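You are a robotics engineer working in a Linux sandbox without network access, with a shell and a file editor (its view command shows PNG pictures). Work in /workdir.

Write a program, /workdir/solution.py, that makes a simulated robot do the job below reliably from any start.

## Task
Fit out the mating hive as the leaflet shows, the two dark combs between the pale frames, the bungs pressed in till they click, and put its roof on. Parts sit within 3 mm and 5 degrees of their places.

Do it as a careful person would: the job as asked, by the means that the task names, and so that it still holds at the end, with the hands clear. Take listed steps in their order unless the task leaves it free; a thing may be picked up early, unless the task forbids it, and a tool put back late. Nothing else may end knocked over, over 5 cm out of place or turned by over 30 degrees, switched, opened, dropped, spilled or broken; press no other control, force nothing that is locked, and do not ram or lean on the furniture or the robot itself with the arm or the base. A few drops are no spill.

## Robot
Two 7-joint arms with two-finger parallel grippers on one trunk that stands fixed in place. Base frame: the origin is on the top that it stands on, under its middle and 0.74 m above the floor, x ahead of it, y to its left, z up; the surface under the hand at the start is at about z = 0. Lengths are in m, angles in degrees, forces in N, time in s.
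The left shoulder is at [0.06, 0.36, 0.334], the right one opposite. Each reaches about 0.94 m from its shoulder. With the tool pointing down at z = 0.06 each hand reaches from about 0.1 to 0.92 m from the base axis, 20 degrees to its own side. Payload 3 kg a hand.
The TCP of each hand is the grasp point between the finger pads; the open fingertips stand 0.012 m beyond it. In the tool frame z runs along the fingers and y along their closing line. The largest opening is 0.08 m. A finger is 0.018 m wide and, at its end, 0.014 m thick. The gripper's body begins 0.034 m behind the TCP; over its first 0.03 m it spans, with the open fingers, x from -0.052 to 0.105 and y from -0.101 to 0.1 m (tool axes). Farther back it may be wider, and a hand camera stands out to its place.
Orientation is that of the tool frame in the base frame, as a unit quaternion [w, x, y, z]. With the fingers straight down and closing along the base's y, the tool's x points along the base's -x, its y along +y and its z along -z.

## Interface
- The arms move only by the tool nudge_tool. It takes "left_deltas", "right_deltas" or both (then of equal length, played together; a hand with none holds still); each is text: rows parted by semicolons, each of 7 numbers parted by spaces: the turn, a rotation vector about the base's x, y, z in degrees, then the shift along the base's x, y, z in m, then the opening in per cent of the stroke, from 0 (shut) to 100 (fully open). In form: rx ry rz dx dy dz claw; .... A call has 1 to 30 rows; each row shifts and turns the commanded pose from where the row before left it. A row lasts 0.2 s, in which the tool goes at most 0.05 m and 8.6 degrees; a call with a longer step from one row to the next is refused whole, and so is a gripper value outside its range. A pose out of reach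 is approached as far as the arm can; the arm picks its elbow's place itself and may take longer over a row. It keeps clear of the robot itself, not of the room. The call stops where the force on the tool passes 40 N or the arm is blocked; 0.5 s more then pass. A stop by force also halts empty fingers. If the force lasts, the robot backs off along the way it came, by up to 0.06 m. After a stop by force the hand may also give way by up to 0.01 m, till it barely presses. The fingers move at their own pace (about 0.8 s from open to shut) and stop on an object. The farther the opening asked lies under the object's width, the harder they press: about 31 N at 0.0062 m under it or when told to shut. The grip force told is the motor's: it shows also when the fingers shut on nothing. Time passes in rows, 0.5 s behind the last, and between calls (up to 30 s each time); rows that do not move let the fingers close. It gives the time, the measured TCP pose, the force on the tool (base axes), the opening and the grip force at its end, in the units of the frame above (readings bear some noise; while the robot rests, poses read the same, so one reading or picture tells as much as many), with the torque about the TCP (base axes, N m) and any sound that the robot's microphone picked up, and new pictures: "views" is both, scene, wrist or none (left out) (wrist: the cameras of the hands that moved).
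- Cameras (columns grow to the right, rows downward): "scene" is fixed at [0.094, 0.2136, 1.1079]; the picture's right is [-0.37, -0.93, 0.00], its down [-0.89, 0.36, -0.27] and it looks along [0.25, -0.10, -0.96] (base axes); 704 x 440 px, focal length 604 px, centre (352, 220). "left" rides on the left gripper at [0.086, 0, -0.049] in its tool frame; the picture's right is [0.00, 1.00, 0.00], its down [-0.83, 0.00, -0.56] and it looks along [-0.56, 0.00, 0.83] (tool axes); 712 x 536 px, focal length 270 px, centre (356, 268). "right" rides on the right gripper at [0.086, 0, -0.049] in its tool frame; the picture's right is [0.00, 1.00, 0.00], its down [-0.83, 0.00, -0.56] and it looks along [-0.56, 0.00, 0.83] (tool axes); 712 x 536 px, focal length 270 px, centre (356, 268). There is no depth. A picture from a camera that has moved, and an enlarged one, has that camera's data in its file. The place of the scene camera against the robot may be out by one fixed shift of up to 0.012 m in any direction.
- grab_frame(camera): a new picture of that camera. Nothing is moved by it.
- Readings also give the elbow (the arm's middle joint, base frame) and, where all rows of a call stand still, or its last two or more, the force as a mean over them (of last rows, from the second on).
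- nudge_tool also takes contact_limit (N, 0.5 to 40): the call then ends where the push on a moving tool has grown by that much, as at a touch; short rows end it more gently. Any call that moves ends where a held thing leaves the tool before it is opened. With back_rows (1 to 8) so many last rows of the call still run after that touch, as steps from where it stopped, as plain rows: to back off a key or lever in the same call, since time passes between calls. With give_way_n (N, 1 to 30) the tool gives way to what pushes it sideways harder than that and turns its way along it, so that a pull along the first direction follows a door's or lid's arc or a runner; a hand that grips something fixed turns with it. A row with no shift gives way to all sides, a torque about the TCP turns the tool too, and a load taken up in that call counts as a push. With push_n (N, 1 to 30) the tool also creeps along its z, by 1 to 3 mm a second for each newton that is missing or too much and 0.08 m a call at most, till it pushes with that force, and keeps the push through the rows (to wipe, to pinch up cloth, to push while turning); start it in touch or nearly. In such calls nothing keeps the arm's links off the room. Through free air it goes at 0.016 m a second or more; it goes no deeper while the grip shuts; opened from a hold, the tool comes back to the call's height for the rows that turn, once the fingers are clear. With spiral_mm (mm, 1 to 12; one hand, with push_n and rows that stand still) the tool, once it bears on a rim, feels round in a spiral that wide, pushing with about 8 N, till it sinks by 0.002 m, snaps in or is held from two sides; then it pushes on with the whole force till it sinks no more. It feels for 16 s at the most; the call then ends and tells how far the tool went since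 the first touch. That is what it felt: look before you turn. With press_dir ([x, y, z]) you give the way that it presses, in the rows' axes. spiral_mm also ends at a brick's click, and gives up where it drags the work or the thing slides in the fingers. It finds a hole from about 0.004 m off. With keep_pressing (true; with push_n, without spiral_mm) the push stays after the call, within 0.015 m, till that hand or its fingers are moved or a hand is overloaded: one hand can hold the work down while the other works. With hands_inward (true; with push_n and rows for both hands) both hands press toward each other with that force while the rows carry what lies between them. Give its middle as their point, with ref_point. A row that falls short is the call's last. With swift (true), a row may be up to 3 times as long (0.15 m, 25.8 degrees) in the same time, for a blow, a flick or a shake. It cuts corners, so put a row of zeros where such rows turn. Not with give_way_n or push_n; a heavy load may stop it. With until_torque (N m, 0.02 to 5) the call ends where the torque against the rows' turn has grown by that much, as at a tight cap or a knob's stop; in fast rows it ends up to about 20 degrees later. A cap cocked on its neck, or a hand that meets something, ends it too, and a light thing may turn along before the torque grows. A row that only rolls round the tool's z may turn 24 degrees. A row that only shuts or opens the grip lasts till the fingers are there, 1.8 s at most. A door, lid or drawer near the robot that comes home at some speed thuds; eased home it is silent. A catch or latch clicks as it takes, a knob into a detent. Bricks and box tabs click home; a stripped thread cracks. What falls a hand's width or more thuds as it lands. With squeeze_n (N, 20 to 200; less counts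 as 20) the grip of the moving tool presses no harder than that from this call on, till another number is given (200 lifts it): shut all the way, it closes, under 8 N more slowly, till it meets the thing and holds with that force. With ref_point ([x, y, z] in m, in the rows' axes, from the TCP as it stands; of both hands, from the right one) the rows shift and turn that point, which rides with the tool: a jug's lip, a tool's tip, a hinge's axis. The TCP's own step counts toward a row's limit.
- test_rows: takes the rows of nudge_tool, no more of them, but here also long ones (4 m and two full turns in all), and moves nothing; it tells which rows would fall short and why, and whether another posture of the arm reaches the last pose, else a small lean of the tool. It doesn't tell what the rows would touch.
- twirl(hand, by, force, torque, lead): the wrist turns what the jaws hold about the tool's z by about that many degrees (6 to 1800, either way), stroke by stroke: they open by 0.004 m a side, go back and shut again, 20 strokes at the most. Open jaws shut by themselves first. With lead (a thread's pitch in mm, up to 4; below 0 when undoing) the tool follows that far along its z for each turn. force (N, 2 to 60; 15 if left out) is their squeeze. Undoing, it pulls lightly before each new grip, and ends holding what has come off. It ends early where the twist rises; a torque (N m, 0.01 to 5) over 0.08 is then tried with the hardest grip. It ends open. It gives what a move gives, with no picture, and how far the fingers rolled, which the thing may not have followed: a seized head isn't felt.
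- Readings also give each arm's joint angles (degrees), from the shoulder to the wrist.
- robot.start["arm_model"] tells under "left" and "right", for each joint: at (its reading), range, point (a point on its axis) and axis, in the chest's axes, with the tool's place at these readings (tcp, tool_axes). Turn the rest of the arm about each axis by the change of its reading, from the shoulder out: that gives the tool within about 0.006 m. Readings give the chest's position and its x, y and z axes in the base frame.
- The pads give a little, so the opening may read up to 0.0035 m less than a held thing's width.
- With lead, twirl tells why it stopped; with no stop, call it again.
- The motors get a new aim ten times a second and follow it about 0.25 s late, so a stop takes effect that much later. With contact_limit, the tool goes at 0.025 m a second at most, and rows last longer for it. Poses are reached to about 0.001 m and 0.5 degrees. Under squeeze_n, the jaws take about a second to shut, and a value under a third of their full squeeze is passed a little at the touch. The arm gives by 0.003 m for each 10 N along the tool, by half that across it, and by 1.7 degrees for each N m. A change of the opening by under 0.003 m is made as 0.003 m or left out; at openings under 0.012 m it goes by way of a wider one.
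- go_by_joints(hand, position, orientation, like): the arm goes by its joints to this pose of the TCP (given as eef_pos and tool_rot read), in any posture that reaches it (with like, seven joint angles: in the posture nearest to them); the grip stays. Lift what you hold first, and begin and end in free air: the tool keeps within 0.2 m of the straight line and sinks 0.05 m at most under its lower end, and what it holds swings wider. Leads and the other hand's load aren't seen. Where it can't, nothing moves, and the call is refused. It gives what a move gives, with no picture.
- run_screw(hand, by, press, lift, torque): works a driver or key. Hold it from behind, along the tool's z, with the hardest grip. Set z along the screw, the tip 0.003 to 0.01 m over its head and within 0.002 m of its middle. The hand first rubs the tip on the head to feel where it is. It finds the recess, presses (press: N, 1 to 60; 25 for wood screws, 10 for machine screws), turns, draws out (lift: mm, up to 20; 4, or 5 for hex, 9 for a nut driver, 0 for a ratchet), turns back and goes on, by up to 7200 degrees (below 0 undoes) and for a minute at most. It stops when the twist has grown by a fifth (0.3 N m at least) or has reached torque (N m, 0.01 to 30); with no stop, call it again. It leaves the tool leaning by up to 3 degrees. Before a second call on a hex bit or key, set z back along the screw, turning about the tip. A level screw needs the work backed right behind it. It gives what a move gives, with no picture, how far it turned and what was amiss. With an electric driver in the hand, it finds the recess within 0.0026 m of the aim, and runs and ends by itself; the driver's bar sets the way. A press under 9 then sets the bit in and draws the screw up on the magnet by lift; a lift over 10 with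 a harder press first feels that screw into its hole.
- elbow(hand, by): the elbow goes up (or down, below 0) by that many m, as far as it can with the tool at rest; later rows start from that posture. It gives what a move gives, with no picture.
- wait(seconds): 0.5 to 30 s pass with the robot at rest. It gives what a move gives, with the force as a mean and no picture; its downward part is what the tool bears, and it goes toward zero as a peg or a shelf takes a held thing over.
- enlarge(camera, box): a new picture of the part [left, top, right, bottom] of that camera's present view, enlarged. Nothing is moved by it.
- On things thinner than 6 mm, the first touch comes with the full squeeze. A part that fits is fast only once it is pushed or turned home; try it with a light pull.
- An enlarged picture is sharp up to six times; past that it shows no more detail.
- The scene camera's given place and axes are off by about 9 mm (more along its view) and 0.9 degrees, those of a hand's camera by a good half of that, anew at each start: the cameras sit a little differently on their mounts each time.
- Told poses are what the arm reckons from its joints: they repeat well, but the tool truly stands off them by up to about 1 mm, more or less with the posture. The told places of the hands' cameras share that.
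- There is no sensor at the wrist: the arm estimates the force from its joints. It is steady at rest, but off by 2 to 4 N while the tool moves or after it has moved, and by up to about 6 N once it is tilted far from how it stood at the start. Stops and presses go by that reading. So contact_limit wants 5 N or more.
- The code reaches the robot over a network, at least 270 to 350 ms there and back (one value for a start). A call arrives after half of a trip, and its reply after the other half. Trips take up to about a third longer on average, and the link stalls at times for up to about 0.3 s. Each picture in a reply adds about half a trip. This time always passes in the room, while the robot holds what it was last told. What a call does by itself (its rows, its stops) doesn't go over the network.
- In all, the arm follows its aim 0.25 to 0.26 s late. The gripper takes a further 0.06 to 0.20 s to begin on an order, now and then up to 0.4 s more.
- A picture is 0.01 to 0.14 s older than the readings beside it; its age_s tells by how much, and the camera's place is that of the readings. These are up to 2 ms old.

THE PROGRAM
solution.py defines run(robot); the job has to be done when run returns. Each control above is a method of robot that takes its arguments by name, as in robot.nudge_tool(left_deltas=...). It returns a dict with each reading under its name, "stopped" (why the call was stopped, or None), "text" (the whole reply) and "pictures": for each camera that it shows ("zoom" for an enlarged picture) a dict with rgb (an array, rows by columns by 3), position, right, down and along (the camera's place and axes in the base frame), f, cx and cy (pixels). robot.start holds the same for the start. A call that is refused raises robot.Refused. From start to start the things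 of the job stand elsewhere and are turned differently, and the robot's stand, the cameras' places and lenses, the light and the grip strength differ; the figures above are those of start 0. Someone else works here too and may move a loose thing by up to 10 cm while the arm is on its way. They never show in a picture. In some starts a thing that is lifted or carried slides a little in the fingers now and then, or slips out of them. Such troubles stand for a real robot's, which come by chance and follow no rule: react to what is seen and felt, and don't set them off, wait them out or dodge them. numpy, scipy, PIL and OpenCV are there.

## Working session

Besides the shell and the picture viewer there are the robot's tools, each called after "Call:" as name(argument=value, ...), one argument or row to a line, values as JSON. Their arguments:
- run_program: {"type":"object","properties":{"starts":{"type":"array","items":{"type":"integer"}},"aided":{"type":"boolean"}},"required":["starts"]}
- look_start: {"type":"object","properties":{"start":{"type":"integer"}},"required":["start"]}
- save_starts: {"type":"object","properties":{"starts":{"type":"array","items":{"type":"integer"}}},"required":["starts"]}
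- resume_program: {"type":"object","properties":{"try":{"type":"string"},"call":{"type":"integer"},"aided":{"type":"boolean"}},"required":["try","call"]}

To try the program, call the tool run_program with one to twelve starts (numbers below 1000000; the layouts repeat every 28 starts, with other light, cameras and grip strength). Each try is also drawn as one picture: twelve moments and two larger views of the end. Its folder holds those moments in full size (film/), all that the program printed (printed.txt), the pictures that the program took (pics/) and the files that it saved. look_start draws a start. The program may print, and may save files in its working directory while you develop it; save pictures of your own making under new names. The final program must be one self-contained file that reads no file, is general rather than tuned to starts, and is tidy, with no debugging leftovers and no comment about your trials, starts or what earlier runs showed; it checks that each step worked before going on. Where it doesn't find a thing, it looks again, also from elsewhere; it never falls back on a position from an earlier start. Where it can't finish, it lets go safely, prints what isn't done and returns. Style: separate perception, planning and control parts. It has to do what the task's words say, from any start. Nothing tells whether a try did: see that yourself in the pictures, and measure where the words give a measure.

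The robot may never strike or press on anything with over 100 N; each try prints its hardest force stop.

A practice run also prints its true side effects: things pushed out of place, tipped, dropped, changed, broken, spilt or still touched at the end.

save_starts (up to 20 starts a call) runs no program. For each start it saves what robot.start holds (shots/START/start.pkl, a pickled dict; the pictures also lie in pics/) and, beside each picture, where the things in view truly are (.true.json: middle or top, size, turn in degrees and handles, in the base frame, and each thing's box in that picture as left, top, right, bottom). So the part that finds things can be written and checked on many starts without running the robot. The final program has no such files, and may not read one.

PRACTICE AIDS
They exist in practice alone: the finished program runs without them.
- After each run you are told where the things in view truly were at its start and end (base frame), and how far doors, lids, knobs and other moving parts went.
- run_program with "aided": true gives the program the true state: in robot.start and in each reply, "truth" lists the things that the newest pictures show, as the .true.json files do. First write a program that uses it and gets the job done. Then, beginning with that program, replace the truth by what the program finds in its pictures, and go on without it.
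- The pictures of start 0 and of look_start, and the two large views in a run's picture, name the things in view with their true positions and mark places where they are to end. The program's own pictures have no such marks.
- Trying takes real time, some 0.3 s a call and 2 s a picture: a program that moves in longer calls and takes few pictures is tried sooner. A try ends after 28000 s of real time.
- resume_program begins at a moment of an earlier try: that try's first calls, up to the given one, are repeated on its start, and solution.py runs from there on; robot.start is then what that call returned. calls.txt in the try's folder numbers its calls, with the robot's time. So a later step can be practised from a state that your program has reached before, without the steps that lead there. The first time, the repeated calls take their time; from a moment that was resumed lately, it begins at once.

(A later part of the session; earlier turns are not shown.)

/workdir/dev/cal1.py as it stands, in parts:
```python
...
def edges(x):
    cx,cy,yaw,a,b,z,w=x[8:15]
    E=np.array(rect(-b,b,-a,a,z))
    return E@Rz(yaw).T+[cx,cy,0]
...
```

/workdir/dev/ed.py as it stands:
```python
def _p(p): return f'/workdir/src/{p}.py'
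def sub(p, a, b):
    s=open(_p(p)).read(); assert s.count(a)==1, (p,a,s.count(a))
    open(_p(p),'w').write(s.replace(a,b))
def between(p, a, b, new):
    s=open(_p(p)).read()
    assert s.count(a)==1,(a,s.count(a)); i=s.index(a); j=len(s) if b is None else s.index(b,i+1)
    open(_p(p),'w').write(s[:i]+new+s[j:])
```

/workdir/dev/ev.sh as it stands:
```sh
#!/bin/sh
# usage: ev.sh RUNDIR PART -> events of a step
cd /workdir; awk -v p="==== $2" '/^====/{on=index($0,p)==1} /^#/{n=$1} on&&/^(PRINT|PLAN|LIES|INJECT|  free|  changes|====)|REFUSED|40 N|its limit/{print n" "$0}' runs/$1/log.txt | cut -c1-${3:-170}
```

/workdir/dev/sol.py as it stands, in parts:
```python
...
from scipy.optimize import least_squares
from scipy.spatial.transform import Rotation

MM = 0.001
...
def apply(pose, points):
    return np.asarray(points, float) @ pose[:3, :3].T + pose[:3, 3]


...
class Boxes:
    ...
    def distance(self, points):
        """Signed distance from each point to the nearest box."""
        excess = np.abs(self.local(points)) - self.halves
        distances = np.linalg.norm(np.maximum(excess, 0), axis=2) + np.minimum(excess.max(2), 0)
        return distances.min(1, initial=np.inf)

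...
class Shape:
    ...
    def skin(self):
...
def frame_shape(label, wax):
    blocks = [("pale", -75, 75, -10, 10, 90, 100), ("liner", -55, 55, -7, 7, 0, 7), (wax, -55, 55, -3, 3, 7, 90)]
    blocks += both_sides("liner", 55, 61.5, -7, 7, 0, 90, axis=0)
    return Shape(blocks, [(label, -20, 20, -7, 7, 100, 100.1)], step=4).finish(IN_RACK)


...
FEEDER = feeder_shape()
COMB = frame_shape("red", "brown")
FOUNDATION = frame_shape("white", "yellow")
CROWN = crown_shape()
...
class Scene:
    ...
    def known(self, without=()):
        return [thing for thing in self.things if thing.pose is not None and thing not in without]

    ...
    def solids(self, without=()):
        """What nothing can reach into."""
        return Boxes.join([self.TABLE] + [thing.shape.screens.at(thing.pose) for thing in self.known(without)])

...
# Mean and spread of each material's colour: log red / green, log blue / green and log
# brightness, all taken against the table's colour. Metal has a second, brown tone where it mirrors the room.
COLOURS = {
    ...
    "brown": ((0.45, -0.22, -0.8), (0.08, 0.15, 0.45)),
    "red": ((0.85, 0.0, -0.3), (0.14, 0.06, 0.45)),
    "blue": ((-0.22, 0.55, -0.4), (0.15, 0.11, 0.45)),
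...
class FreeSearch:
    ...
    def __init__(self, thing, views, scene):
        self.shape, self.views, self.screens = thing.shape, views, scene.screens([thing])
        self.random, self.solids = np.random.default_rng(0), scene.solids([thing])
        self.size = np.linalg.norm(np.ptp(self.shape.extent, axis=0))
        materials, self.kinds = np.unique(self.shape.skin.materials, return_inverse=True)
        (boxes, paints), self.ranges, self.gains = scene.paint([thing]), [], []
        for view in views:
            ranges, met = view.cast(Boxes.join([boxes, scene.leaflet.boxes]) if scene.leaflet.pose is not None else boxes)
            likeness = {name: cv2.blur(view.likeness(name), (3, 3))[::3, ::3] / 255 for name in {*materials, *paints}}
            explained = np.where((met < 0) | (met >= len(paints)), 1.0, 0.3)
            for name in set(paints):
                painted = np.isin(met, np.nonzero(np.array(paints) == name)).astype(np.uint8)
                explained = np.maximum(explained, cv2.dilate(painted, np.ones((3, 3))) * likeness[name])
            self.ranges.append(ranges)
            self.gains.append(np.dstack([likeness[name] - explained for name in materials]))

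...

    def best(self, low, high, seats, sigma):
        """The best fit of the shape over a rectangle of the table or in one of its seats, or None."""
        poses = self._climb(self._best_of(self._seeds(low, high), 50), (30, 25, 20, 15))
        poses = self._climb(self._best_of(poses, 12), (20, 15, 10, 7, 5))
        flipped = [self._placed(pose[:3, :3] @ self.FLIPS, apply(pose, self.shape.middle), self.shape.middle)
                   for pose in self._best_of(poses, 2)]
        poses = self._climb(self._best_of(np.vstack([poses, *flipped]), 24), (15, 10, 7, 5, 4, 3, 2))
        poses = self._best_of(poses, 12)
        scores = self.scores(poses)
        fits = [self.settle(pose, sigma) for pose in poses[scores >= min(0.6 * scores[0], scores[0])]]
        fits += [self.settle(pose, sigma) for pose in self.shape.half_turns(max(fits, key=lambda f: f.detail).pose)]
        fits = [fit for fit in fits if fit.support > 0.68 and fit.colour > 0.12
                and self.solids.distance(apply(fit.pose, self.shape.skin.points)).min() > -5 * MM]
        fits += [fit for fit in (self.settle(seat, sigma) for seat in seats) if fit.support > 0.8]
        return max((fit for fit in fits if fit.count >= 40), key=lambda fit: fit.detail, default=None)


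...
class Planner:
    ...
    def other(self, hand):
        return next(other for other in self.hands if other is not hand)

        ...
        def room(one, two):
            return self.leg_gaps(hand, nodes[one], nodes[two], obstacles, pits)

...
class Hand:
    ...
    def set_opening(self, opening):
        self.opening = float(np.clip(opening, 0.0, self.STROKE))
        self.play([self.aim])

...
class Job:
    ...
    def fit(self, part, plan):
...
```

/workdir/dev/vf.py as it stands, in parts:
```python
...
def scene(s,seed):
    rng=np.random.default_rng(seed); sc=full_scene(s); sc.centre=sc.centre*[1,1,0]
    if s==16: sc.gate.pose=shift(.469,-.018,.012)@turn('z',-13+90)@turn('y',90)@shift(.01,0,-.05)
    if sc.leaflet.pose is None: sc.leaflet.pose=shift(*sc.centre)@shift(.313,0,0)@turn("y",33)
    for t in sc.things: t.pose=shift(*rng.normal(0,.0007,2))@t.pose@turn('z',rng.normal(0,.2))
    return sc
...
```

```bash
cd /workdir; sed -n 290,540p src/f_planner.py; cat src/g_control.py
```

```text
        return best

    def pick(self, hand, thing, grasp):
        """The stroke to a grasp: the fingers come from above or, under an overhang, along themselves."""
        contact, own = thing.pose @ grasp.tool, thing.shape.screens.at(thing.pose)
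        if (finger_boxes((grasp.hold.width + 2) * MM).at(contact).clearance(own) < 0
                or PALM.at(contact).clearance(thing.boxes) < 3 * MM):
            return None
        for back in (unit(Z - contact[2, 1] * contact[:3, 1]), -contact[:3, 2]):
            way = [contact, shift(*0.045 * back) @ contact]
            if hand_boxes(grasp.opening).along(line(*way, step=0.009)).clearance(own) > 0:
                return self.easiest(hand, self.lifts(way, 0.075), grasp.opening, self.scene.obstacles([thing]))
        return None

    def openers(self, thing, final=True):
        """Transfers that so far have only a hand and a grasp."""
        return [Transfer(hand, grasp, grasp.cost, final) for grasp in grasps(thing.holds, thing.pose)
                for hand in self.hands]

    def with_picks(self, thing, plans):
        """Those of some transfers whose hands can take the thing, the easiest first."""
        strokes = [(plan, self.pick(plan.hand, thing, plan.grasp)) for plan in plans]
        return sorted((replace(plan, pick=stroke, cost=plan.cost + stroke.cost) for plan, stroke in strokes if stroke),
                      key=lambda plan: plan.cost)

    def with_place(self, thing, plan, targets):
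        """A transfer led on to the easiest of some targets, or None."""
        obstacles, options = self.scene.obstacles([thing]), []
        for target in targets:
            contact = target @ plan.grasp.tool
            if contact[2, 2] < (-0.6 if plan.final else 0.1):
                ways = self.ways_to_seat(thing, plan.grasp, target) if plan.final else self.lifts([contact], 0.1)
                load = thing.shape.boxes.at(inverse(plan.grasp.tool))
                ways = [(penalty, way) for penalty, way in ways if load.at(way[-1]).clearance(obstacles) > 5 * MM
                        and (len(way) < 4 or load.along(line(*way[-2:])).clearance(obstacles) > 5 * MM)]
                place = self.easiest(plan.hand, ways, (plan.grasp.hold.width + 1) * MM, obstacles)
                options += [replace(plan, place=place, target=target, cost=plan.cost + place.cost)] if place else []
        return min(options, key=lambda option: option.cost, default=None)

    def complete(self, thing, plans, targets):
        """The best of some transfers, given easiest first, that can go on to one of the targets, or None."""
        best = None
        for plan in plans:
            if best and plan.cost + 1 > best.cost:
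                break
            best = min(filter(None, (best, self.with_place(thing, plan, targets))), key=lambda p: p.cost, default=None)
        return best

    def to_seat(self, part):
        """The easiest way to bring a part from where it is, maybe in a hand, to its seat, or None."""
        held = [Transfer(hand, hand.grasp, 0.0) for hand in self.hands if hand.load is part]
        plans = held or self.openers(part)
        fitting = [plan for plan in plans if plan.grasp.hold.fits and (part.seat @ plan.grasp.tool)[2, 2] < -0.6]
        direct = self.complete(part, fitting if held else self.with_picks(part, fitting), self.scene.seats(part))
        if direct or part.upright:
            return direct
        plans = self.with_hand_overs(part, plans, (2 if held else 8) * MM)
        for plan in (plans if held else self.with_picks(part, plans))[:6]:
            meeting = self.meeting(part, plan.hand, plan.grasp, plan.meeting.grasp)
            if meeting:
                return replace(plan, meeting=meeting)
        return None

    # ----- a part that lies on its side, as the gate does, is lifted by one hand and taken over by the other

    def takers(self, part):
        """The easiest transfers by which each hand can seat a part that it has been given."""
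        if part not in self.endings:
            seats, self.endings[part] = self.scene.seats(part), []
            fitting = [grasp for grasp in grasps(part.holds, seats[0]) if grasp.hold.fits and grasp.cost < 3.8]
            for hand in self.hands:
                ends = filter(None, (self.with_place(part, Transfer(hand, g, g.cost), seats[:1]) for g in fitting))
                for end, seat in itertools.product(sorted(ends, key=lambda end: end.cost)[:48 // len(seats)], seats):
                    grasp = replace(end.grasp, tool=inverse(seat) @ seats[0] @ end.grasp.tool)
                    self.endings[part].append(replace(end, grasp=grasp, target=seat))
        return self.endings[part]

    def with_hand_overs(self, part, plans, least_gap):
        """Those of some transfers that leave room for the other hand to take the part and go on to the seat."""
        takers = [(end, hand_boxes(end.grasp.opening).at(end.grasp.tool)) for end in self.takers(part)]
        results = []
        for plan in plans:
            giver = hand_boxes(plan.grasp.opening).at(plan.grasp.tool)
            rooms = [(giver.clearance(taker), end) for end, taker in takers if end.hand is not plan.hand]
            options = [(0.5 * end.cost + 3 * np.exp(-room / 0.008), end) for room, end in rooms if room > least_gap]
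            if options:
                cost, end = min(options, key=lambda option: option[0])
                results.append(replace(plan, place=end.place, target=end.target, cost=plan.cost + cost,
                                       meeting=Meeting(end.grasp)))
        return results

    def meeting_poses(self, part, given, taken, side):
        """Poses of a part in free air, with penalties, in which each hand comes from its own side."""
        pits, places = Boxes.join(self.scene.pits(part)), []
        for x, y in itertools.product((0.36, 0.43, 0.5, 0.57), np.arange(-0.28, 0.3, 0.07)):
            room = max(pits.distance(np.array([[x, y, 0.32]]))[0], 0)
            places.append((3 * np.exp(-room / 0.03) + 4 * np.hypot(x - 0.45, y), shift(x, y, 0.32)))
        across, up = unit(given.tool[:3, 2] - taken.tool[:3, 2]), -given.tool[:3, 2] - taken.tool[:3, 2]
        opposed = np.linalg.norm(up) < 0.7
        up = unit(np.cross(across, taken.tool[:3, 1]) if opposed else up)
        local = inverse(shift(*part.shape.middle) @ from_axes(across, up))
        turns = itertools.product(range(0, 360, 45) if opposed else (0, 30, -30), (0, 15, -15), (0, -30, 30))
        turns = [turn("z", swing + 90 - 90 * side) @ turn("x", lean) @ turn("y", roll) for roll, lean, swing in turns]
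        places = sorted(places, key=lambda entry: entry[0])[:4] + [(3, shift(0.45, 0, 0.32))]
        return [(penalty, place @ spin @ local) for penalty, place in places for spin in turns]

    def meeting(self, part, giver, given, taken):
        """Where and how the two hands meet."""
        taker, obstacles, best, least = self.other(giver), self.scene.obstacles([part]), None, np.inf
        for penalty, pose in self.meeting_poses(part, given, taken, taker.side):
            if least < penalty + 3:
                break
            give, take = pose @ given.tool, pose @ taken.tool
            held = giver.arm.easy_postures(give, 1)
            arrive = len(held) and self.stroke(taker, [take, take @ shift(z=-0.08)], taken.opening, obstacles, [held[0]])
            leave = arrive and self.stroke(giver, [give, give @ shift(z=-0.08)], given.opening, obstacles,
                                           [arrive.path[0]])
            if leave and penalty + arrive.cost + leave.cost < least:
                best, least = Meeting(taken, arrive, leave), penalty + arrive.cost + leave.cost
        return best

    # ----- making room

    def next_move(self, part):
        """The thing to move next for fitting a part, and the way: straight to the seat if that is easy enough."""
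        self.endings = {}
        direct = self.to_seat(part)
        if part.pose is not None and (direct is None or direct.cost > self.EASY):
            limit = min(direct.cost - 2, self.EASY + 1.5) if direct else np.inf
            detour = self.slide(part, limit) or (part.upright or not direct) and self.relay(part, part, limit)
            if detour and (direct is None or detour.cost < direct.cost):
                return part, detour
            for thing in self.neighbours(part) if direct is None else ():
                relay = self.helps(part, thing, None) and self.relay(thing, part, np.inf)
                if relay:
                    return thing, relay
        if direct is None:
            raise DeadEnd(f"there is no way to take the {part.name} to its seat")
        return part, direct

    def neighbours(self, part):
        """The other parts that stand on the table near a part, the nearest first."""
        loose = [other for other in self.scene.known([part])
                 if other.lays and other.upright and other.pose[2, 3] < 4 * MM]
        gaps = [(other.boxes.clearance(part.boxes, 0.15), other) for other in loose]
        return [other for distance, other in sorted(gaps, key=lambda entry: entry[0]) if distance < 0.12]

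    def helps(self, part, moved, spot):
        """Whether a part can be taken, or slid free, once another thing stands at a spot."""
        with moved.imagined_at(spot):
            return bool(self.to_seat(part) or self.slide(part, np.inf))

    def outreach(self, point):
        """How far a place lies from the nearer arm's foot."""
        return min(np.linalg.norm((point - hand.arm.shoulder)[:2]) for hand in self.hands)

    def slide(self, part, limit):
        """A way to slide a flat part to where bringing it to its seat costs less than the limit, or None."""
        presses = self.presses(part)
        if not presses:
            return None
        plans = self.openers(part)
        plans = (filter(None, (self.with_place(part, plan, self.scene.seats(part)) for plan in plans)) if part.upright
                 else self.with_hand_overs(part, plans, 12 * MM))
        plans = sorted(plans, key=lambda plan: plan.cost)[:40]
        obstacles, options = self.scene.obstacles([part], table=False), []
        needed = min(part.boxes.clearance(obstacles) - 0.5 * MM, 6 * MM)
        for distance, way in itertools.product((0.03, 0.05, 0.075, 0.1, 0.14, 0.19), range(0, 360, 15)):
            motion = shift(*distance * turn("z", way)[:3, 0])
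            end = motion @ part.pose
            if part.shape.boxes.along(line(part.pose, end, 0.01)).clearance(obstacles) > needed:
                rooms = [hand_boxes(plan.grasp.opening).at(end @ plan.grasp.tool).clearance(obstacles) for plan in plans]
                roomy = sorted(((plan.cost + 10 * np.exp(-room / 0.01), plan) for room, plan in zip(rooms, plans)
                                if room > 7 * MM), key=lambda entry: entry[0])
                effort = 8 * distance + 30 * max(0.3 - self.outreach(end[:3, 3]), 0)
                options += [(effort + roomy[0][0], effort, motion, [plan for _, plan in roomy[:6]])] if roomy else []
        rated = []
        for _, effort, motion, plans in sorted(options, key=lambda option: option[0])[:40]:
            with part.imagined_at(motion @ part.pose):
                rated += [(effort + plan.cost, motion) for plan in self.with_picks(part, plans)[:1] if plan.cost < limit]
        slides = (self.press_and_slide(part, presses, motion) for _, motion in sorted(rated, key=lambda r: r[0])[:12])
        return next(filter(None, slides), None)

    def presses(self, part):
        """The easiest ways to set the shut fingertips on a part that lies low, as slides that go nowhere yet."""
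        obstacles, slides = self.scene.obstacles([part]), []
        pads = part.pads if part.boxes.corners()[:, 2].max() < 0.07 else []
        for (rank, pad), yaw, tilt in itertools.product(enumerate(pads), range(0, 360, 30), (0, 25)):
            above = apply(part.pose, np.array(pad) * MM) + Z
            top = above - part.boxes.cast(above, -Z[None])[0] * Z
            way = [raised(tool_down(top, yaw, tilt), fingertip_reach(tilt) + rise) for rise in (0, 0.045, 0.12)]
            for hand in self.hands if hand_boxes(0).at(raised(way[0], 6 * MM)).clearance(part.boxes) > 0 else ():
                stroke = self.stroke(hand, way, 0.0, obstacles)
                slides += [Slide(hand, stroke, np.eye(4), stroke.cost + 0.6 * min(rank, 1) + tilt / 20)] if stroke else []
        return sorted(slides, key=lambda slide: slide.cost)[:16]

    def press_and_slide(self, part, presses, motion):
        obstacles, slides = self.scene.obstacles([part]), []
        for press in presses:
            way = press.stroke.way
            stroke = self.stroke(press.hand, [motion @ way[-1], motion @ way[0], *way], 0.0, obstacles)
            slides += [Slide(press.hand, replace(stroke, way=way), motion, stroke.cost + press.cost)] if stroke else []
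        return min(slides, key=lambda slide: slide.cost, default=None)

    def free_spots(self, thing, lay, hand, near):
        """Pairs of opposite poses in which a hand can lay a thing on the table to be taken up again, the best first."""
        obstacles, front = self.scene.obstacles([thing], table=False), apply(self.scene.hive.pose, [-0.1, 0, 0])
        tall = Boxes.join(other.boxes for other in self.scene.known([thing]) if other.shape is not BUNG)
        lay, spots = shift(*-apply(lay, thing.shape.middle)[:2]) @ lay, []
        for x, y, yaw in itertools.product(np.arange(0.2, 0.68, 0.04), np.arange(-0.56, 0.6, 0.04), (0, 90)):
            point = np.array([x, self.scene.centre[1] + y, 0])
            pair = [shift(*point) @ turn("z", yaw + half) @ lay for half in (0, 180)]
            boxes, outreach = thing.shape.boxes.at(pair[0]), self.outreach(point)
            if (outreach > 0.24 and 0.24 < np.linalg.norm((point - hand.arm.shoulder)[:2]) < 0.76
                    and np.linalg.norm(point - front) > 0.22 and boxes.clearance(obstacles) > 0.02):
                spots.append((3 * np.exp(-boxes.clearance(tall, 0.1) / 0.04) + 12 * max(0.34 - outreach, 0)
                              + np.linalg.norm(point - near) + abs(point[1]) * (lay[2, 2] < 0.9), pair))
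        return [pair for _, pair in sorted(spots, key=lambda entry: entry[0])]

    def relay(self, moved, part, limit):
        """A way to set a thing down on a free spot from which it can be fitted, and which frees a part; or None."""
        for lay in moved.lays:
            plans = [plan for plan in self.openers(moved, final=False)
                     if (lay @ plan.grasp.tool)[2, 2] < 0.1 and abs((lay @ plan.grasp.tool)[2, 1]) < 0.5]
            picks, tries = self.with_picks(moved, plans), 8
            for pair in self.free_spots(moved, lay, picks[0].hand, moved.middle)[:30] if picks else ():
                plan = tries > 0 and self.complete(moved, picks[:16], pair)
                if plan:
                    with moved.imagined_at(plan.target):
                        onward = self.to_seat(moved)
                    tries -= not moved.upright
                    if onward and onward.cost < min(limit, self.EASY + 1.5 + 3 * bool(onward.meeting)):
                        if moved is part or self.helps(part, moved, plan.target):
                            return plan
                        tries -= 3
        return None

    def putting_back(self, hand):
        """A way to set a held thing down: where it lay, on a free spot, or at the worst just as it hangs."""
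        thing, plan = hand.load, Transfer(hand, hand.grasp, 0.0, final=False)
        hanging = raised(hand.load_pose, -thing.shape.boxes.at(hand.load_pose).corners()[:, 2].min())
        spots = (pair for lay in [*thing.lays, hanging] for pair in self.free_spots(thing, lay, hand, hanging[:3, 3])[:12])
        for targets in itertools.chain([[hand.origin]] * (hand.origin is not None), spots):
            result = self.with_place(thing, plan, targets)
            if result:
                return result
        raise DeadEnd(f"there is no way to put the {thing.name} back")
# =====================================================================================
# Control
# =====================================================================================

class Link:
    """The robot's interface and its latest reply."""

    def __init__(self, robot):
        self.robot, self.reply = robot, robot.start
        self.clicks = 0

    def call(self, control, **arguments):
        try:
            reply = getattr(self.robot, control)(**arguments)
        except self.robot.Refused as refusal:
            raise Trouble(f"{control} was refused: {refusal}") from None
        self.clicks += any(sound in str(reply.get("heard")) for sound in ("click", "snap"))
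        self.reply = {**self.reply, **reply}
        return self.reply


class Hand:
    """One arm with its gripper and camera."""

    STROKE = 0.08

    def __init__(self, link, name):
        self.link, self.name = link, name
        self.arm = Arm(link.reply["arm_model"][name], np.array(link.reply["chest position"]))
        self.side = np.sign(self.arm.shoulder[1])
        self.camera, self.mount = Camera(), inverse(self.tool) @ camera_pose(link.reply["pictures"][name])
        self.aim, self.opening = self.tool, self.STROKE
        self.load = self.grasp = self.origin = None  # what it holds, how, and where that lay
        self.stroke = None  # the straight way that the tool is on

    def _reading(self, name):
        return np.array(self.link.reply[f"{self.name}_{name}"])

    @property
    def tool(self):
        pose = shift(*self._reading("eef_pos"))
        pose[:3, :3] = Rotation.from_quat(np.roll(self._reading("tool_rot"), -1)).as_matrix()
        return pose

    @property
    def joints(self):
        return self._reading("joint angles")

    @property
    def width(self):
        return float(self._reading("grip_width"))

    @property
    def force(self):
        return self._reading("force")

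    @property
    def body(self):
        """The hand and what it holds, in the tool frame."""
        held = [self.load.shape.boxes.at(inverse(self.grasp.tool))] if self.load else []
        return Boxes.join([hand_boxes(self.width)] + held)

    @property
    def load_pose(self):
        return self.tool @ inverse(self.grasp.tool)

    def load_middles(self, tools):
        """Where the middle of the load is at several poses of the tool."""
        return tools[:, :3] @ inverse(self.grasp.tool) @ np.r_[self.load.shape.middle, 1]

    @property
    def holds_on(self):
        return self.width > MM and abs(self.width - self.grasp.hold.width * MM + MM) < 4 * MM

    def go(self, posture, tool=None):
        """Go to a posture by the joints."""
        tool = self.arm.tool(posture) if tool is None else tool
        reply = self.link.call("go_by_joints", hand=self.name, position=tool[:3, 3].tolist(), like=posture.tolist(),
                               orientation=np.roll(Rotation.from_matrix(tool[:3, :3]).as_quat(), 1).tolist())
        arrived = not reply["stopped"] and gap(tool, self.tool)[0] < 0.01
        self.aim = tool if arrived else self.tool
        self.check_load()
        if not arrived:
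            raise Trouble(f"the {self.name} arm didn't arrive: {reply['stopped']}")

    def play(self, poses, **options):
        """Move through poses, one a row. Returns why it stopped early, or None."""
        for first in range(0, len(poses), 30):
            way = [self.aim] + poses[first:first + 30]
            rows = [(*rotation_between(a, b), *(b - a)[:3, 3], 100 * self.opening / self.STROKE)
                    for a, b in zip(way, way[1:])]
            text = "; ".join(" ".join(f"{value:.6f}" for value in row) for row in rows)
            reply = self.link.call("nudge_tool", **{f"{self.name}_deltas": text}, views="none", **options)
            self.aim = way[-1]
            if reply["stopped"] or "out of reach" in reply["text"]:
                fine = [pose for a, b in zip(way, way[1:]) for pose in line(a, b, step=0.25 * MM)]
                self.aim = min(fine, key=lambda pose: np.linalg.norm((pose - self.tool)[:3, 3]))
            self.check_load()
            if reply["stopped"]:
                return reply["stopped"]
            if "out of reach" in reply["text"]:
                raise OutOfReach(f"the {self.name} hand can't reach its aim")
        return None

    def move(self, pose, step=0.03):
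        """Move straight through free air."""
        reason = self.play(line(self.aim, pose, step, angle=6.0))
        if reason:
            raise Trouble(f"the {self.name} hand was stopped: {reason}")
        if gap(self.aim, self.tool)[0] > 1.5 * MM:
            self.aim = self.tool

    def feel(self, poses, force=6.0, step=0.004):
        """Move slowly through poses. Returns whether a touch ended the move."""
        way = [self.aim] + poses
        reason = self.play([pose for a, b in zip(way, way[1:]) for pose in line(a, b, step, 2.0)], contact_limit=force)
        return reason is not None

    def spiral(self, width, force):
        """Press down and feel round until the load sinks into a hole."""
        self.play([self.aim], push_n=force, spiral_mm=width / MM, press_dir=[0, 0, -1])
        self.aim = self.tool

    def trimmed(self, pose):
        """The aim that brings the tool to a pose, given how far it now lags its aim."""
        aim = pose.copy()
        aim[:3, :3] = self.aim[:3, :3] @ self.tool[:3, :3].T @ pose[:3, :3]
        return shift(*(self.aim - self.tool)[:3, 3]) @ aim

    def set_opening(self, opening):
        self.opening = float(np.clip(opening, 0.0, self.STROKE))
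        self.play([self.aim])

    def grip(self, thing, grasp):
        self.set_opening(0.0)
        self.grasp = grasp
        if not self.holds_on:
            self.set_opening(grasp.opening)
            raise Trouble(f"the {self.name} hand missed the {thing.name}")
        self.load, self.origin, thing.pose = thing, thing.pose, None

    def let_go(self, spare=None):
        self.load = None
        self.set_opening(self.grasp.opening if spare is None else self.grasp.hold.width * MM + spare)

    def check_load(self):
        if self.load and not self.holds_on:
            thing = self.load
            thing.lost_at = self.load_middles(self.tool[None])[0]
            self.let_go()
            raise Slip(f"the {thing.name} slipped out of the {self.name} hand")

    def look(self, other):
        """A picture by this hand's camera."""
        picture = self.link.call("grab_frame", camera=self.name)["pictures"][self.name]
        return View(picture, self.camera, self._screens(other))

    def _screens(self, other):
        """The parts of the robot that can be in this camera's way."""
        own = Boxes.join([finger_boxes(self.width).grown(MM), Boxes.of([(-33, 26, -105, 105, -125, -34)])]).at(self.tool)
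        centres = np.vstack([self.arm.spheres(self.joints)[Arm.TRUNK], other.arm.spheres(other.joints)])
        radii = np.r_[Arm.RADII[Arm.TRUNK], Arm.RADII]
        links = Boxes(centres, np.tile(np.eye(3), (len(radii), 1, 1)), np.outer(radii, np.ones(3)))
        return Boxes.join([own, links, hand_boxes(other.width).at(other.tool), Scene.POST, Scene.FEET])
```

```bash
cd /workdir; cat src/h_job.py
```

```text
class Job:
    """Carries out the leaflet's steps and checks each of them."""

    # Where to aim (mm from the measured seat) after each time that a part has caught on an edge.
    OFFSETS = ((0, 0), (0, 0.8), (0, -0.8), (1, 0), (-1, 0), (0, 1.6), (0, -1.6), (2, 0), (-2, 0), (0, 0))
    TOLERANCE = 4.5 * MM  # a part that hasn't sunk into its seat stands off by more than this

    def __init__(self, robot):
        self.link, self.scene = Link(robot), Scene()
        self.hands = [Hand(self.link, name) for name in HANDS]
        self.planner, self.watch = Planner(self.scene, self.hands), Watch(self.scene)
        self.attempts = []  # hands and contacts of the strokes begun in the present move

    # ----- getting about

    def travel(self, hand, posture, tool=None):
        if tool is not None or np.abs(hand.joints - posture).max() > 5:
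            *vias, last = self.planner.route(hand, posture)
            for via in vias:
                hand.go(via)
            hand.go(last, tool)

    def make_way(self, hand, rest=None):
        """Send the other arm to its rest."""
        other = self.planner.other(hand)
        rest = self.planner.rest(other) if rest is None else rest
        try:
            self.travel(other, rest)
        except Trouble:
            self.travel(hand, self.planner.rest(hand))
            self.travel(other, rest)

    def approach(self, hand, stroke):
        self.attempts.append((hand, stroke.contact))
        self.make_way(hand, stroke.rest)
        self.travel(hand, stroke.path[-1], stroke.entry)
        hand.stroke = stroke

    def withdraw(self, hand, legs=None):
        """Leave the present stroke, or its first legs, the way the tool came; gently at first."""
        stroke, hand.stroke, gentle = hand.stroke, None, 0.03
        try:
            for start, end in list(zip(stroke.way, stroke.way[1:]))[:legs] if stroke else ():
                direction = unit((end - start)[:3, 3])
                length = direction @ (end - hand.aim)[:3, 3]
                for stretch, step in ((min(length, gentle), 0.008), (length - gentle, 0.03)):
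                    if stretch > MM:
                        hand.move(shift(*stretch * direction) @ hand.aim, step)
                gentle = 0.0 if length > MM else gentle
        except Slip:
            hand.stroke = stroke
            raise

    # ----- looking

    def look(self, hand):
        return hand.look(self.planner.other(hand))

    def look_at(self, hand, target, yaws=range(0, 360, 45), pitches=(0,), distances=(0.45,)):
        """A list with a picture of a point, empty if the arm can't get there."""
        try:
            self.travel(hand, *self.planner.viewpoint(hand, target, yaws, pitches, distances))
        except Trouble:
            return []
        return [self.look(hand)]

    def survey(self):
        """Find the hive, align both cameras on it, and find all other things."""
        views = []
        for x, y in ((0.34, 0.33), (0.45, 0.2), (0.4, 0.45)):
            for hand in self.hands:
                views += self.look_at(hand, (x, y * hand.side, 0), (0,), distances=(0.58,))
            self.watch.first_sight_of_hive(views[-2:])
            if self.scene.hive.pose is not None:
                break
        else:
            raise Trouble("the hive is nowhere to be seen")
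        for hand in self.hands:
            self.make_way(hand)
            middle = apply(self.scene.hive.pose, [0, 0, 0.08])
            toward = heading(middle - hand.arm.shoulder)
            for swing, pitches in ((-70, (15, 25, 5)), (0, (30, 40, 20)), (70, (20, 10, 30))):
                yaws = toward + swing * hand.side + np.array([0, -20, 20])
                views += self.look_at(hand, middle, yaws, pitches, (0.34, 0.42, 0.5))
            views += self.look_at(hand, middle + [0.22, 0.15 * hand.side, -0.08])
            own = [view for view in views if view.camera is hand.camera]
            self.scene.hive.pose = calibrate(hand.camera, own, self.scene.hive.pose)
        for thing in self.missing():
            self.watch.find(thing, views)

    def missing(self):
        return [thing for thing in self.scene.things
                if thing.pose is None and thing not in [hand.load for hand in self.hands]]

    def onlookers(self, point):
        """The hands, first the one that is better placed to look at a point."""
        return sorted(self.hands, key=lambda hand: abs(np.linalg.norm(hand.arm.shoulder - point) - 0.5) + bool(hand.load))

    def look_round(self, point):
        """Pictures of a place on the table from above and from the sides."""
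        target, views = np.r_[point[:2], 0.05], []
        for hand in self.onlookers(target):
            if len(views) < 3:
                self.make_way(hand)
                views += self.look_at(hand, target, pitches=(0, 10), distances=(0.42, 0.5))
                for yaw in heading(target - hand.arm.shoulder) + np.array([0, -110, 110]):
                    views += self.look_at(hand, target, yaw + np.array([0, -25, 25]), (22, 32), (0.33, 0.4))
        return views

    def look_for_missing(self):
        """Look where things went missing, and then at the table from more places, until every thing is found."""
        views = []
        for thing in self.missing():
            if thing.lost_at is not None:
                views = self.look_round(thing.lost_at)
                if views:
                    self.watch.find(thing, views, thing.lost_at)
                    self.watch.notice_changes(views, [thing])
        for x, y in ((0.15, 0.2), (0.15, -0.2), (-0.05, 0.35), (-0.05, -0.35), (0.2, 0.45), (0.2, -0.45), (0.25, 0)):
            if not self.missing():
                return
            target = shift(x, y)[:3, 3] + self.scene.centre
            hand = self.onlookers(target)[0]
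            self.make_way(hand)
            views += self.look_at(hand, target, pitches=(0, 15), distances=(0.45, 0.55))
            for thing in self.missing() if views else ():
                self.watch.find(thing, views)

    def close_in(self, hand, thing, stroke):
        """Bring the tool near to its place on a thing, watching for changes. Returns the way that is left."""
        planned, back = thing.pose, shift_between(*stroke.way[:2])
        for near in (False, True):
            if near:
                hand.move(back @ thing.pose @ inverse(planned) @ stroke.contact)
            view = self.look(hand)
            seen = self.watch.follow(thing, view)
            others = [] if near else self.watch.notice_changes([view], [thing])
            if others or not seen or not close(planned, thing.pose, 0.008, 6):
                raise Trouble(f"the {(others or [thing])[0].name} is not where it was")
        contact = thing.pose @ inverse(planned) @ stroke.contact
        return blend(back @ contact, contact, 0.25), contact

    def measure_load(self, hand, view):
        pose = self.watch.free_pose(hand.load.shape, [hand.load_pose], view, hand.tool, Watch.HELD)
        if pose is None:
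            raise Trouble(f"the {hand.load.name} can't be made out in the {hand.name} hand")
        hand.grasp = replace(hand.grasp, tool=inverse(pose) @ hand.tool)

    # ----- moving things

    def take(self, thing, plan):
        hand = plan.hand
        hand.set_opening(plan.grasp.opening)
        self.approach(hand, plan.pick)
        near, contact = self.close_in(hand, thing, plan.pick)
        if hand.feel([hand.trimmed(near), hand.trimmed(contact)]):
            if gap(hand.tool, contact)[0] > 3 * MM:
                raise Trouble(f"the {hand.name} hand met something on the way to the {thing.name}")
            hand.move(raised(hand.tool, 0.5 * MM))
        hand.grip(thing, replace(plan.grasp, tool=inverse(thing.pose) @ hand.tool))
        self.withdraw(hand)

    def hand_over(self, plan):
        giver, taker, meeting = plan.hand, self.planner.other(plan.hand), plan.meeting
        thing = giver.load
        taker.set_opening(meeting.grasp.opening)
        self.make_way(giver)
        self.travel(giver, meeting.arrive.rest, meeting.leave.contact)
        self.measure_load(giver, self.look(giver))
        self.travel(taker, meeting.arrive.path[-1], meeting.arrive.entry)
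        taker.stroke, pose = meeting.arrive, giver.load_pose
        for standoff in (0.06, 0.03):
            taker.move(pose @ meeting.grasp.tool @ shift(z=-standoff))
            pose = self.watch.free_pose(thing.shape, [pose], self.look(taker), upright_frame(thing.shape, pose),
                                        [(2, 2, 2, 1, 1, 1), Watch.LOOSE[0]])
            if pose is None:
                raise Trouble(f"the {taker.name} hand can't make out the {thing.name}")
        contact = taker.trimmed(pose @ meeting.grasp.tool)
        if taker.feel([contact @ shift(z=-0.025), contact]):
            raise Trouble(f"the {taker.name} hand met something on the way to the {thing.name}")
        taker.grip(thing, replace(meeting.grasp, tool=inverse(pose) @ taker.tool))
        giver.stroke, taker.stroke = meeting.leave, None
        giver.let_go()
        self.withdraw(giver)
        return taker

    def set_down(self, plan):
        """Lower the held thing until it stands, and let it go."""
        hand, thing = plan.hand, plan.hand.load
        self.approach(hand, plan.place)
        with suppress(Trouble):
            self.measure_load(hand, self.look(hand))
        goal = plan.target @ hand.grasp.tool
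        hand.move(shift_between(*plan.place.way) @ goal)
        hand.feel([raised(goal, 0.006)], step=0.01) or hand.feel([raised(goal, -3 * MM)], step=MM)
        self.scene.set_pose(thing, hand.load_pose)
        hand.let_go()
        self.withdraw(hand)
        self.watch.follow(thing, self.look(hand))

    def slide(self, thing, plan):
        """Land the shut fingertips softly on a thing, press a little, and draw it along."""
        hand = plan.hand
        hand.set_opening(0.06)
        self.approach(hand, plan.stroke)
        _, contact = self.close_in(hand, thing, plan.stroke)
        hand.set_opening(0.0)
        touched = hand.feel([raised(contact, 5 * MM)]) or hand.feel([raised(contact, -6 * MM)], 5.0, 0.7 * MM)
        if not touched or gap(hand.tool, contact)[0] > 6 * MM:
            raise Trouble(f"the {hand.name} hand didn't land on the {thing.name}")
        landed, pressed = hand.tool, raised(hand.aim, -(3.5 if thing.shape is ROOF else 2.5) * MM)
        reason = hand.play(line(hand.aim, pressed, 0.6 * MM) + line(pressed, plan.motion @ pressed, 0.004))
        self.scene.set_pose(thing, shift_between(landed, hand.tool) @ thing.pose)
        hand.move(raised(hand.aim, 0.02))
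        self.withdraw(hand)
        hand.set_opening(0.06)
        if not self.watch.follow(thing, self.look(hand)) or reason:
            raise Trouble(f"sliding the {thing.name} didn't work")

    # ----- fitting

    def seat_in_view(self, part, seat, view, screens):
        """Where a view shows a seat that was planned for; a bung's is in the crown board."""
        base = self.scene.crown if part.shape is BUNG else self.scene.hive
        pose = self.watch.steady_pose(base, view, screens)
        if pose is None:
            self.watch.notice_changes([view])
            raise Trouble(f"the {base.name} isn't seen where it was")
        hive = pose @ inverse(base.seat) if part.shape is BUNG else pose
        return min(self.scene.seats(part, hive), key=lambda option: gap(option, seat)[1])

    def preview_seat(self, part, plan):
        """Measure a seat with the empty hand, for a part that will hide it."""
        plan.hand.set_opening(Hand.STROKE)
        self.approach(plan.hand, plan.place)
        plan.hand.stroke = None
        return self.seat_in_view(part, plan.target, self.look(plan.hand), Boxes.of([]))

    def line_up(self, hand, seat, measured):
        """The aim that puts the held part on its seat, from a new picture."""
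        part, view = hand.load, self.look(hand)
        self.measure_load(hand, view)
        if measured is None:
            measured = self.seat_in_view(part, seat, view, part.shape.bulk.at(hand.load_pose))
        return hand.trimmed(measured @ hand.grasp.tool)

    def insert(self, hand, stroke, seat, measured):
        """Lower the held part onto its seat, lining it up before each narrow place and after each snag.

        Returns how far over its seat it has stopped.
        """
        part, stops = hand.load, [stop * MM for stop in hand.load.stops]
        self.approach(hand, stroke)
        goal = self.line_up(hand, seat, measured)
        for waypoint in stroke.way[:1:-1]:
            hand.move(shift_between(stroke.way[1], waypoint) @ raised(goal, stops[0]))
        hand.move(raised(hand.aim, stops[0] - (hand.aim - goal)[2, 3]), step=0.015)
        height, snags, offset = stops[0], list(self.OFFSETS), np.eye(4)
        while snags:
            goal, drop = offset @ self.line_up(hand, seat, measured), release_height(part, hand.grasp)
            onward = max([stop for stop in stops if stop < height] + [drop or -2 * MM])
            first = max(height - 0.022, onward)
            try:
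                touched = (hand.feel([raised(goal, height), raised(goal, first)], 8.0, 0.002)
                           or first > onward and hand.feel([raised(goal, onward)], 8.0))
            except OutOfReach:
                if (hand.tool - goal)[2, 3] > drop + 0.015:
                    raise
                return (hand.tool - goal)[2, 3]
            left = (hand.tool - goal)[2, 3]
            if left < drop + part.slack * MM and (touched or onward not in stops):
                return left
            height = onward
            if touched or onward not in stops:
                height = min(stop for stop in stops + [max(left + 0.006, stops[0])] if stop > left)
                offset = shift(*seat[:3, :2] @ snags.pop(0) * MM)
            hand.move(raised(hand.aim, height - (hand.aim - goal)[2, 3]), step=0.008)
        raise Trouble(f"the {part.name} doesn't go in")

    def press_home(self, hand, height, clicks):
        """Feel round for the hole if the bung stands on its rim, and push it down, harder each time, until it clicks."""
        if height > 3.5 * MM:
            hand.spiral(5 * MM, 12.0)
        for force in (24.0, 36.0):
            if self.link.clicks == clicks:
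                hand.feel([raised(hand.tool, -(5 + 0.35 * force) * MM)], force, 1.5 * MM)
        if self.link.clicks == clicks:
            raise Trouble(f"the {hand.load.name} doesn't click")
        hand.load.clicked = True

    def shake_down(self, hand, seat):
        """Nudge a frame to and fro between the opened fingers, in case it has landed beside its notches."""
        ways = [shift(*seat[:3, 1] * across * MM) @ hand.aim for across in (-1.5, 1.5, -2.3, 2.3, 0)]
        hand.play([pose for pose in ways for _ in range(2)])

    def sits_right(self, hand, part, seat, measured):
        """Measure a part that has been let go, and compare that with its seat."""
        view = self.look(hand)
        seat = self.seat_in_view(part, seat, view, Boxes.of([])) if part.shape is not ROOF else measured
        pose = self.watch.free_pose(part.shape, [part.pose, seat], view, upright_frame(part.shape, part.pose),
                                    [(1.5, 1.5, 1.5, 1, 1, 1), *Watch.LOOSE], [part])
        if pose is None:
            return None
        part.pose = pose
        return self.sits_at(part, seat)

    def sits_at(self, part, seat):
        middle = shift(*part.shape.middle)
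        return close(part.pose @ middle, seat @ middle, self.TOLERANCE, 5 if part.shape is not BUNG else 180)

    def has_landed_right(self, part):
        """Whether a part is in its seat already, or in its twin's, which then becomes its own."""
        for twin in self.scene.twins(part) if part.pose is not None and (part.clicked or part.shape is not BUNG) else ():
            if any(self.sits_at(part, seat) for seat in self.scene.seats(twin)):
                part.seat, twin.seat = twin.seat, part.seat
                return True
        return False

    def fit(self, part, plan):
        measured = self.preview_seat(part, plan) if part.shape in (CROWN, ROOF) else None
        if plan.pick:
            self.take(part, plan)
        hand, clicks = self.hand_over(plan) if plan.meeting else plan.hand, self.link.clicks
        height = self.insert(hand, plan.place, plan.target, measured)
        if part.shape is BUNG:
            self.press_home(hand, height, clicks)
        drop = release_height(part, hand.grasp)
        part.pose = raised(hand.load_pose, -drop)
        hand.let_go(2.5 * MM)
        if drop:
            self.shake_down(hand, plan.target)
        self.withdraw(hand, legs=2)
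        hand.set_opening(Hand.STROKE)
        verdict = self.sits_right(hand, part, plan.target, measured)
        if not verdict:
            self.travel(hand, *self.planner.viewpoint(hand, part.middle, range(0, 360, 45), (0, 15), (0.28, 0.35)))
            verdict = self.sits_right(hand, part, plan.target, measured)
        if not verdict:
            self.scene.set_pose(part, None if verdict is None else part.pose)
            raise Trouble(f"the {part.name} doesn't sit right")
        self.scene.count_fitted(part)

    # ----- the job

    def put_back(self, hand):
        self.set_down(self.planner.putting_back(hand))

    def advance(self, part, keep_hold):
        """Make the next move toward fitting a part."""
        for hand in self.hands:
            hand.check_load()
            self.withdraw(hand)
        for hand in self.hands:
            if hand.load and (hand.load is not part or part.shape in (CROWN, ROOF) or not keep_hold):
                self.put_back(hand)
        self.look_for_missing()
        if part in self.missing():
            raise DeadEnd(f"the {part.name} isn't found")
        if self.has_landed_right(part):
            return self.scene.count_fitted(part)
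        thing, plan = self.planner.next_move(part)
        if isinstance(plan, Slide):
            self.slide(thing, plan)
        elif plan.final:
            self.fit(part, plan)
        else:
            self.take(thing, plan)
            self.set_down(plan)

    def do_step(self, part):
        """Fit one part, planning anew after each trouble and looking for the part anew after a dead end."""
        tries_in_hand, dead_ends, self.planner.failures = 0, 0, []
        for _ in range(14):
            if part in self.scene.fitted or dead_ends == 3:
                break
            tries_in_hand = tries_in_hand + 1 if any(hand.load for hand in self.hands) else 0
            self.attempts = []
            try:
                self.advance(part, keep_hold=tries_in_hand <= 3)
            except DeadEnd as trouble:
                print(f"{part.name}: {trouble}")
                part.lose()
                tries_in_hand, dead_ends = 3, dead_ends + 1
            except Trouble as trouble:
                print(f"{part.name}: {trouble}")
                self.planner.failures += self.attempts[-1:] * (4 if isinstance(trouble, OutOfReach) else 1)
        if part not in self.scene.fitted:
            raise Trouble(f"the {part.name} could not be fitted")

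    def stand_clear(self):
        """Empty both hands and take them to their rests."""
        for action, hand in itertools.product((self.withdraw, self.put_back, self.make_way), self.hands):
            try:
                if action != self.put_back or hand.load:
                    action(hand)
            except Trouble as trouble:
                print(f"{hand.name} hand: {trouble}")

    def run(self):
        try:
            self.survey()
            for part in self.scene.parts:
                self.do_step(part)
        except Trouble as trouble:
            print(f"Stopped: {trouble}.")
        if self.scene.centre is not None:
            self.stand_clear()
        undone = [part.name for part in self.scene.parts if part not in self.scene.fitted]
        print(f"Not done: {', '.join(undone)}." if undone else "The hive is fitted out.")


def run(robot):
    Job(robot).run()
```

```bash
cd /workdir; cp -r src src_031; cat > /tmp/e1.py <<'EOF'
from ed import *
# P1
sub('c_vision','''    "red": ((0.85''','''    "comb": ((0.6, -0.85, -0.6), (0.06, 0.25, 0.4), (0.53, -0.38, -0.4), (0.04, 0.12, 0.2)),
    "wax": ((0.24, -0.36, 0.15), (0.03, 0.12, 0.4), (0.33, -0.55, -0.5), (0.06, 0.2, 0.4)),
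    "red": ((0.85''')
sub('c_vision','''# brightness, all taken against the table's colour. Metal has a second, brown tone where it mirrors the room.''',
'''# brightness, all taken against the table's colour. Shiny materials have a second tone where they mirror the room.''')
sub('b_things','frame_shape("red", "brown")','frame_shape("red", "comb")')
sub('b_things','frame_shape("white", "yellow")','frame_shape("white", "wax")')
# P2
sub('a_geometry','from scipy.spatial.transform','from scipy.spatial import KDTree\nfrom scipy.spatial.transform')
sub('d_detect','''        self.size = np.linalg.norm(np.ptp(self.shape.extent, axis=0))
''','''        self.size = np.linalg.norm(np.ptp(self.shape.extent, axis=0))
        self.edges = KDTree(np.vstack([apply(other.pose, other.shape.edges[0]) for other in scene.known([thing])]))
''')
sub('d_detect','''    def best(self, low, high, seats, sigma):''','''    def _stands_alone(self, pose):
        """Whether the shape neither reaches into a known thing nor borrows most of its edges from one."""
        borrowed = self.edges.query(apply(pose, self.shape.edges[0]))[0] < 4.5 * MM
        return borrowed.mean() < 0.5 and self.solids.distance(apply(pose, self.shape.skin.points)).min() > -5 * MM

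    def best(self, low, high, seats, sigma):''')
sub('d_detect','''        fits = [fit for fit in fits if fit.support > 0.68 and fit.colour > 0.12
                and self.solids.distance(apply(fit.pose, self.shape.skin.points)).min() > -5 * MM]
''','''        fits = [fit for fit in fits if fit.support > 0.68 and fit.colour > 0.12 and self._stands_alone(fit.pose)]
''')
sub('g_control','''        if not self.holds_on:
            self.set_opening(grasp.opening)''','''        if not self.holds_on or self.width > (grasp.hold.width + 1.8) * MM:
            self.set_opening(grasp.opening)''')
EOF
dev/py /tmp/e1.py 2>&1 | tail -3; cat dev/py; sh dev/ev.sh 031_start1017 gate 70 | cut -c1-230 | tail -42
```

```text
#!/bin/sh
cd /workdir/dev; rm -f /tmp/m.jpg; OMP_NUM_THREADS=1 PYTHONPATH=.:$PYTHONPATH python3 "$@"
#22 ==== gate (after call 22)
#22 PLAN relay feeder left cost 1.2 tilt 0  (0, 0, 100) w12  24.3s
#28 PRINT gate: the feeder is not where it was
#30 PLAN relay feeder left cost 3.2 tilt 15  (0, 0, 100) w12  79.9s
#33 PRINT gate: the feeder is not where it was
#33 PLAN slide gate right cost 12.5 d=[ 21.46  48.64 -84.7 ] r=[0. 0. 
#42 PRINT gate: the right hand didn't land on the gate
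#44 PLAN slide gate right cost 13.9 d=[ 21.46  48.14 -84.98] r=[0. 0. 
#51 PRINT gate: the right hand didn't land on the gate
#53 PLAN slide gate right cost 15.4 d=[ 21.41  48.17 -84.98] r=[0. 0. 
#60 PRINT gate: the right hand didn't land on the gate
#62 PLAN relay feeder right cost 4.3 tilt -15  (0, 0, 100) w12  83.7s
#74 INJECT drop feeder
#77 PRINT gate: the feeder slipped out of the right hand
#86   free FEEDER sup=0.83 col=0.59 n=899 [ 470.4 -148.2   31.6] [-89.
#86 PLAN slide gate right cost 4.7 d=[-13.16  54.12  50.23] r=[0. 0. 0
#100 PLAN fit gate right cost 5.5 tilt 0  (0, 0, 50) w60 MEET 2.1s
#125 INJECT drop gate
#128 PRINT gate: the gate slipped out of the left hand
#137   free GATE sup=0.94 col=0.48 n=544 [ 525.8 -289.9   21.9] [ 89.2
#137 LIES gate #137 mid [ 562. -255.   22.] up [0.75 0.66 0.01]
#137 PRINT gate: there is no way to take the gate to its seat
#145   free GATE sup=0.87 col=0.46 n=573 [ 525.8 -289.9   22.3] [ 90.7
#145 LIES gate #145 mid [ 562. -256.   23.] up [ 0.75  0.66 -0.01]
#145 PRINT gate: there is no way to take the gate to its seat
#153   free GATE sup=0.89 col=0.45 n=578 [ 525.8 -289.7   22.3] [ 89.8
#153 LIES gate #153 mid [ 562. -255.   22.] up [0.74 0.67 0.  ]
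#153 PRINT gate: there is no way to take the gate to its seat
#153 PRINT FAILED the gate could not be fitted at None
```

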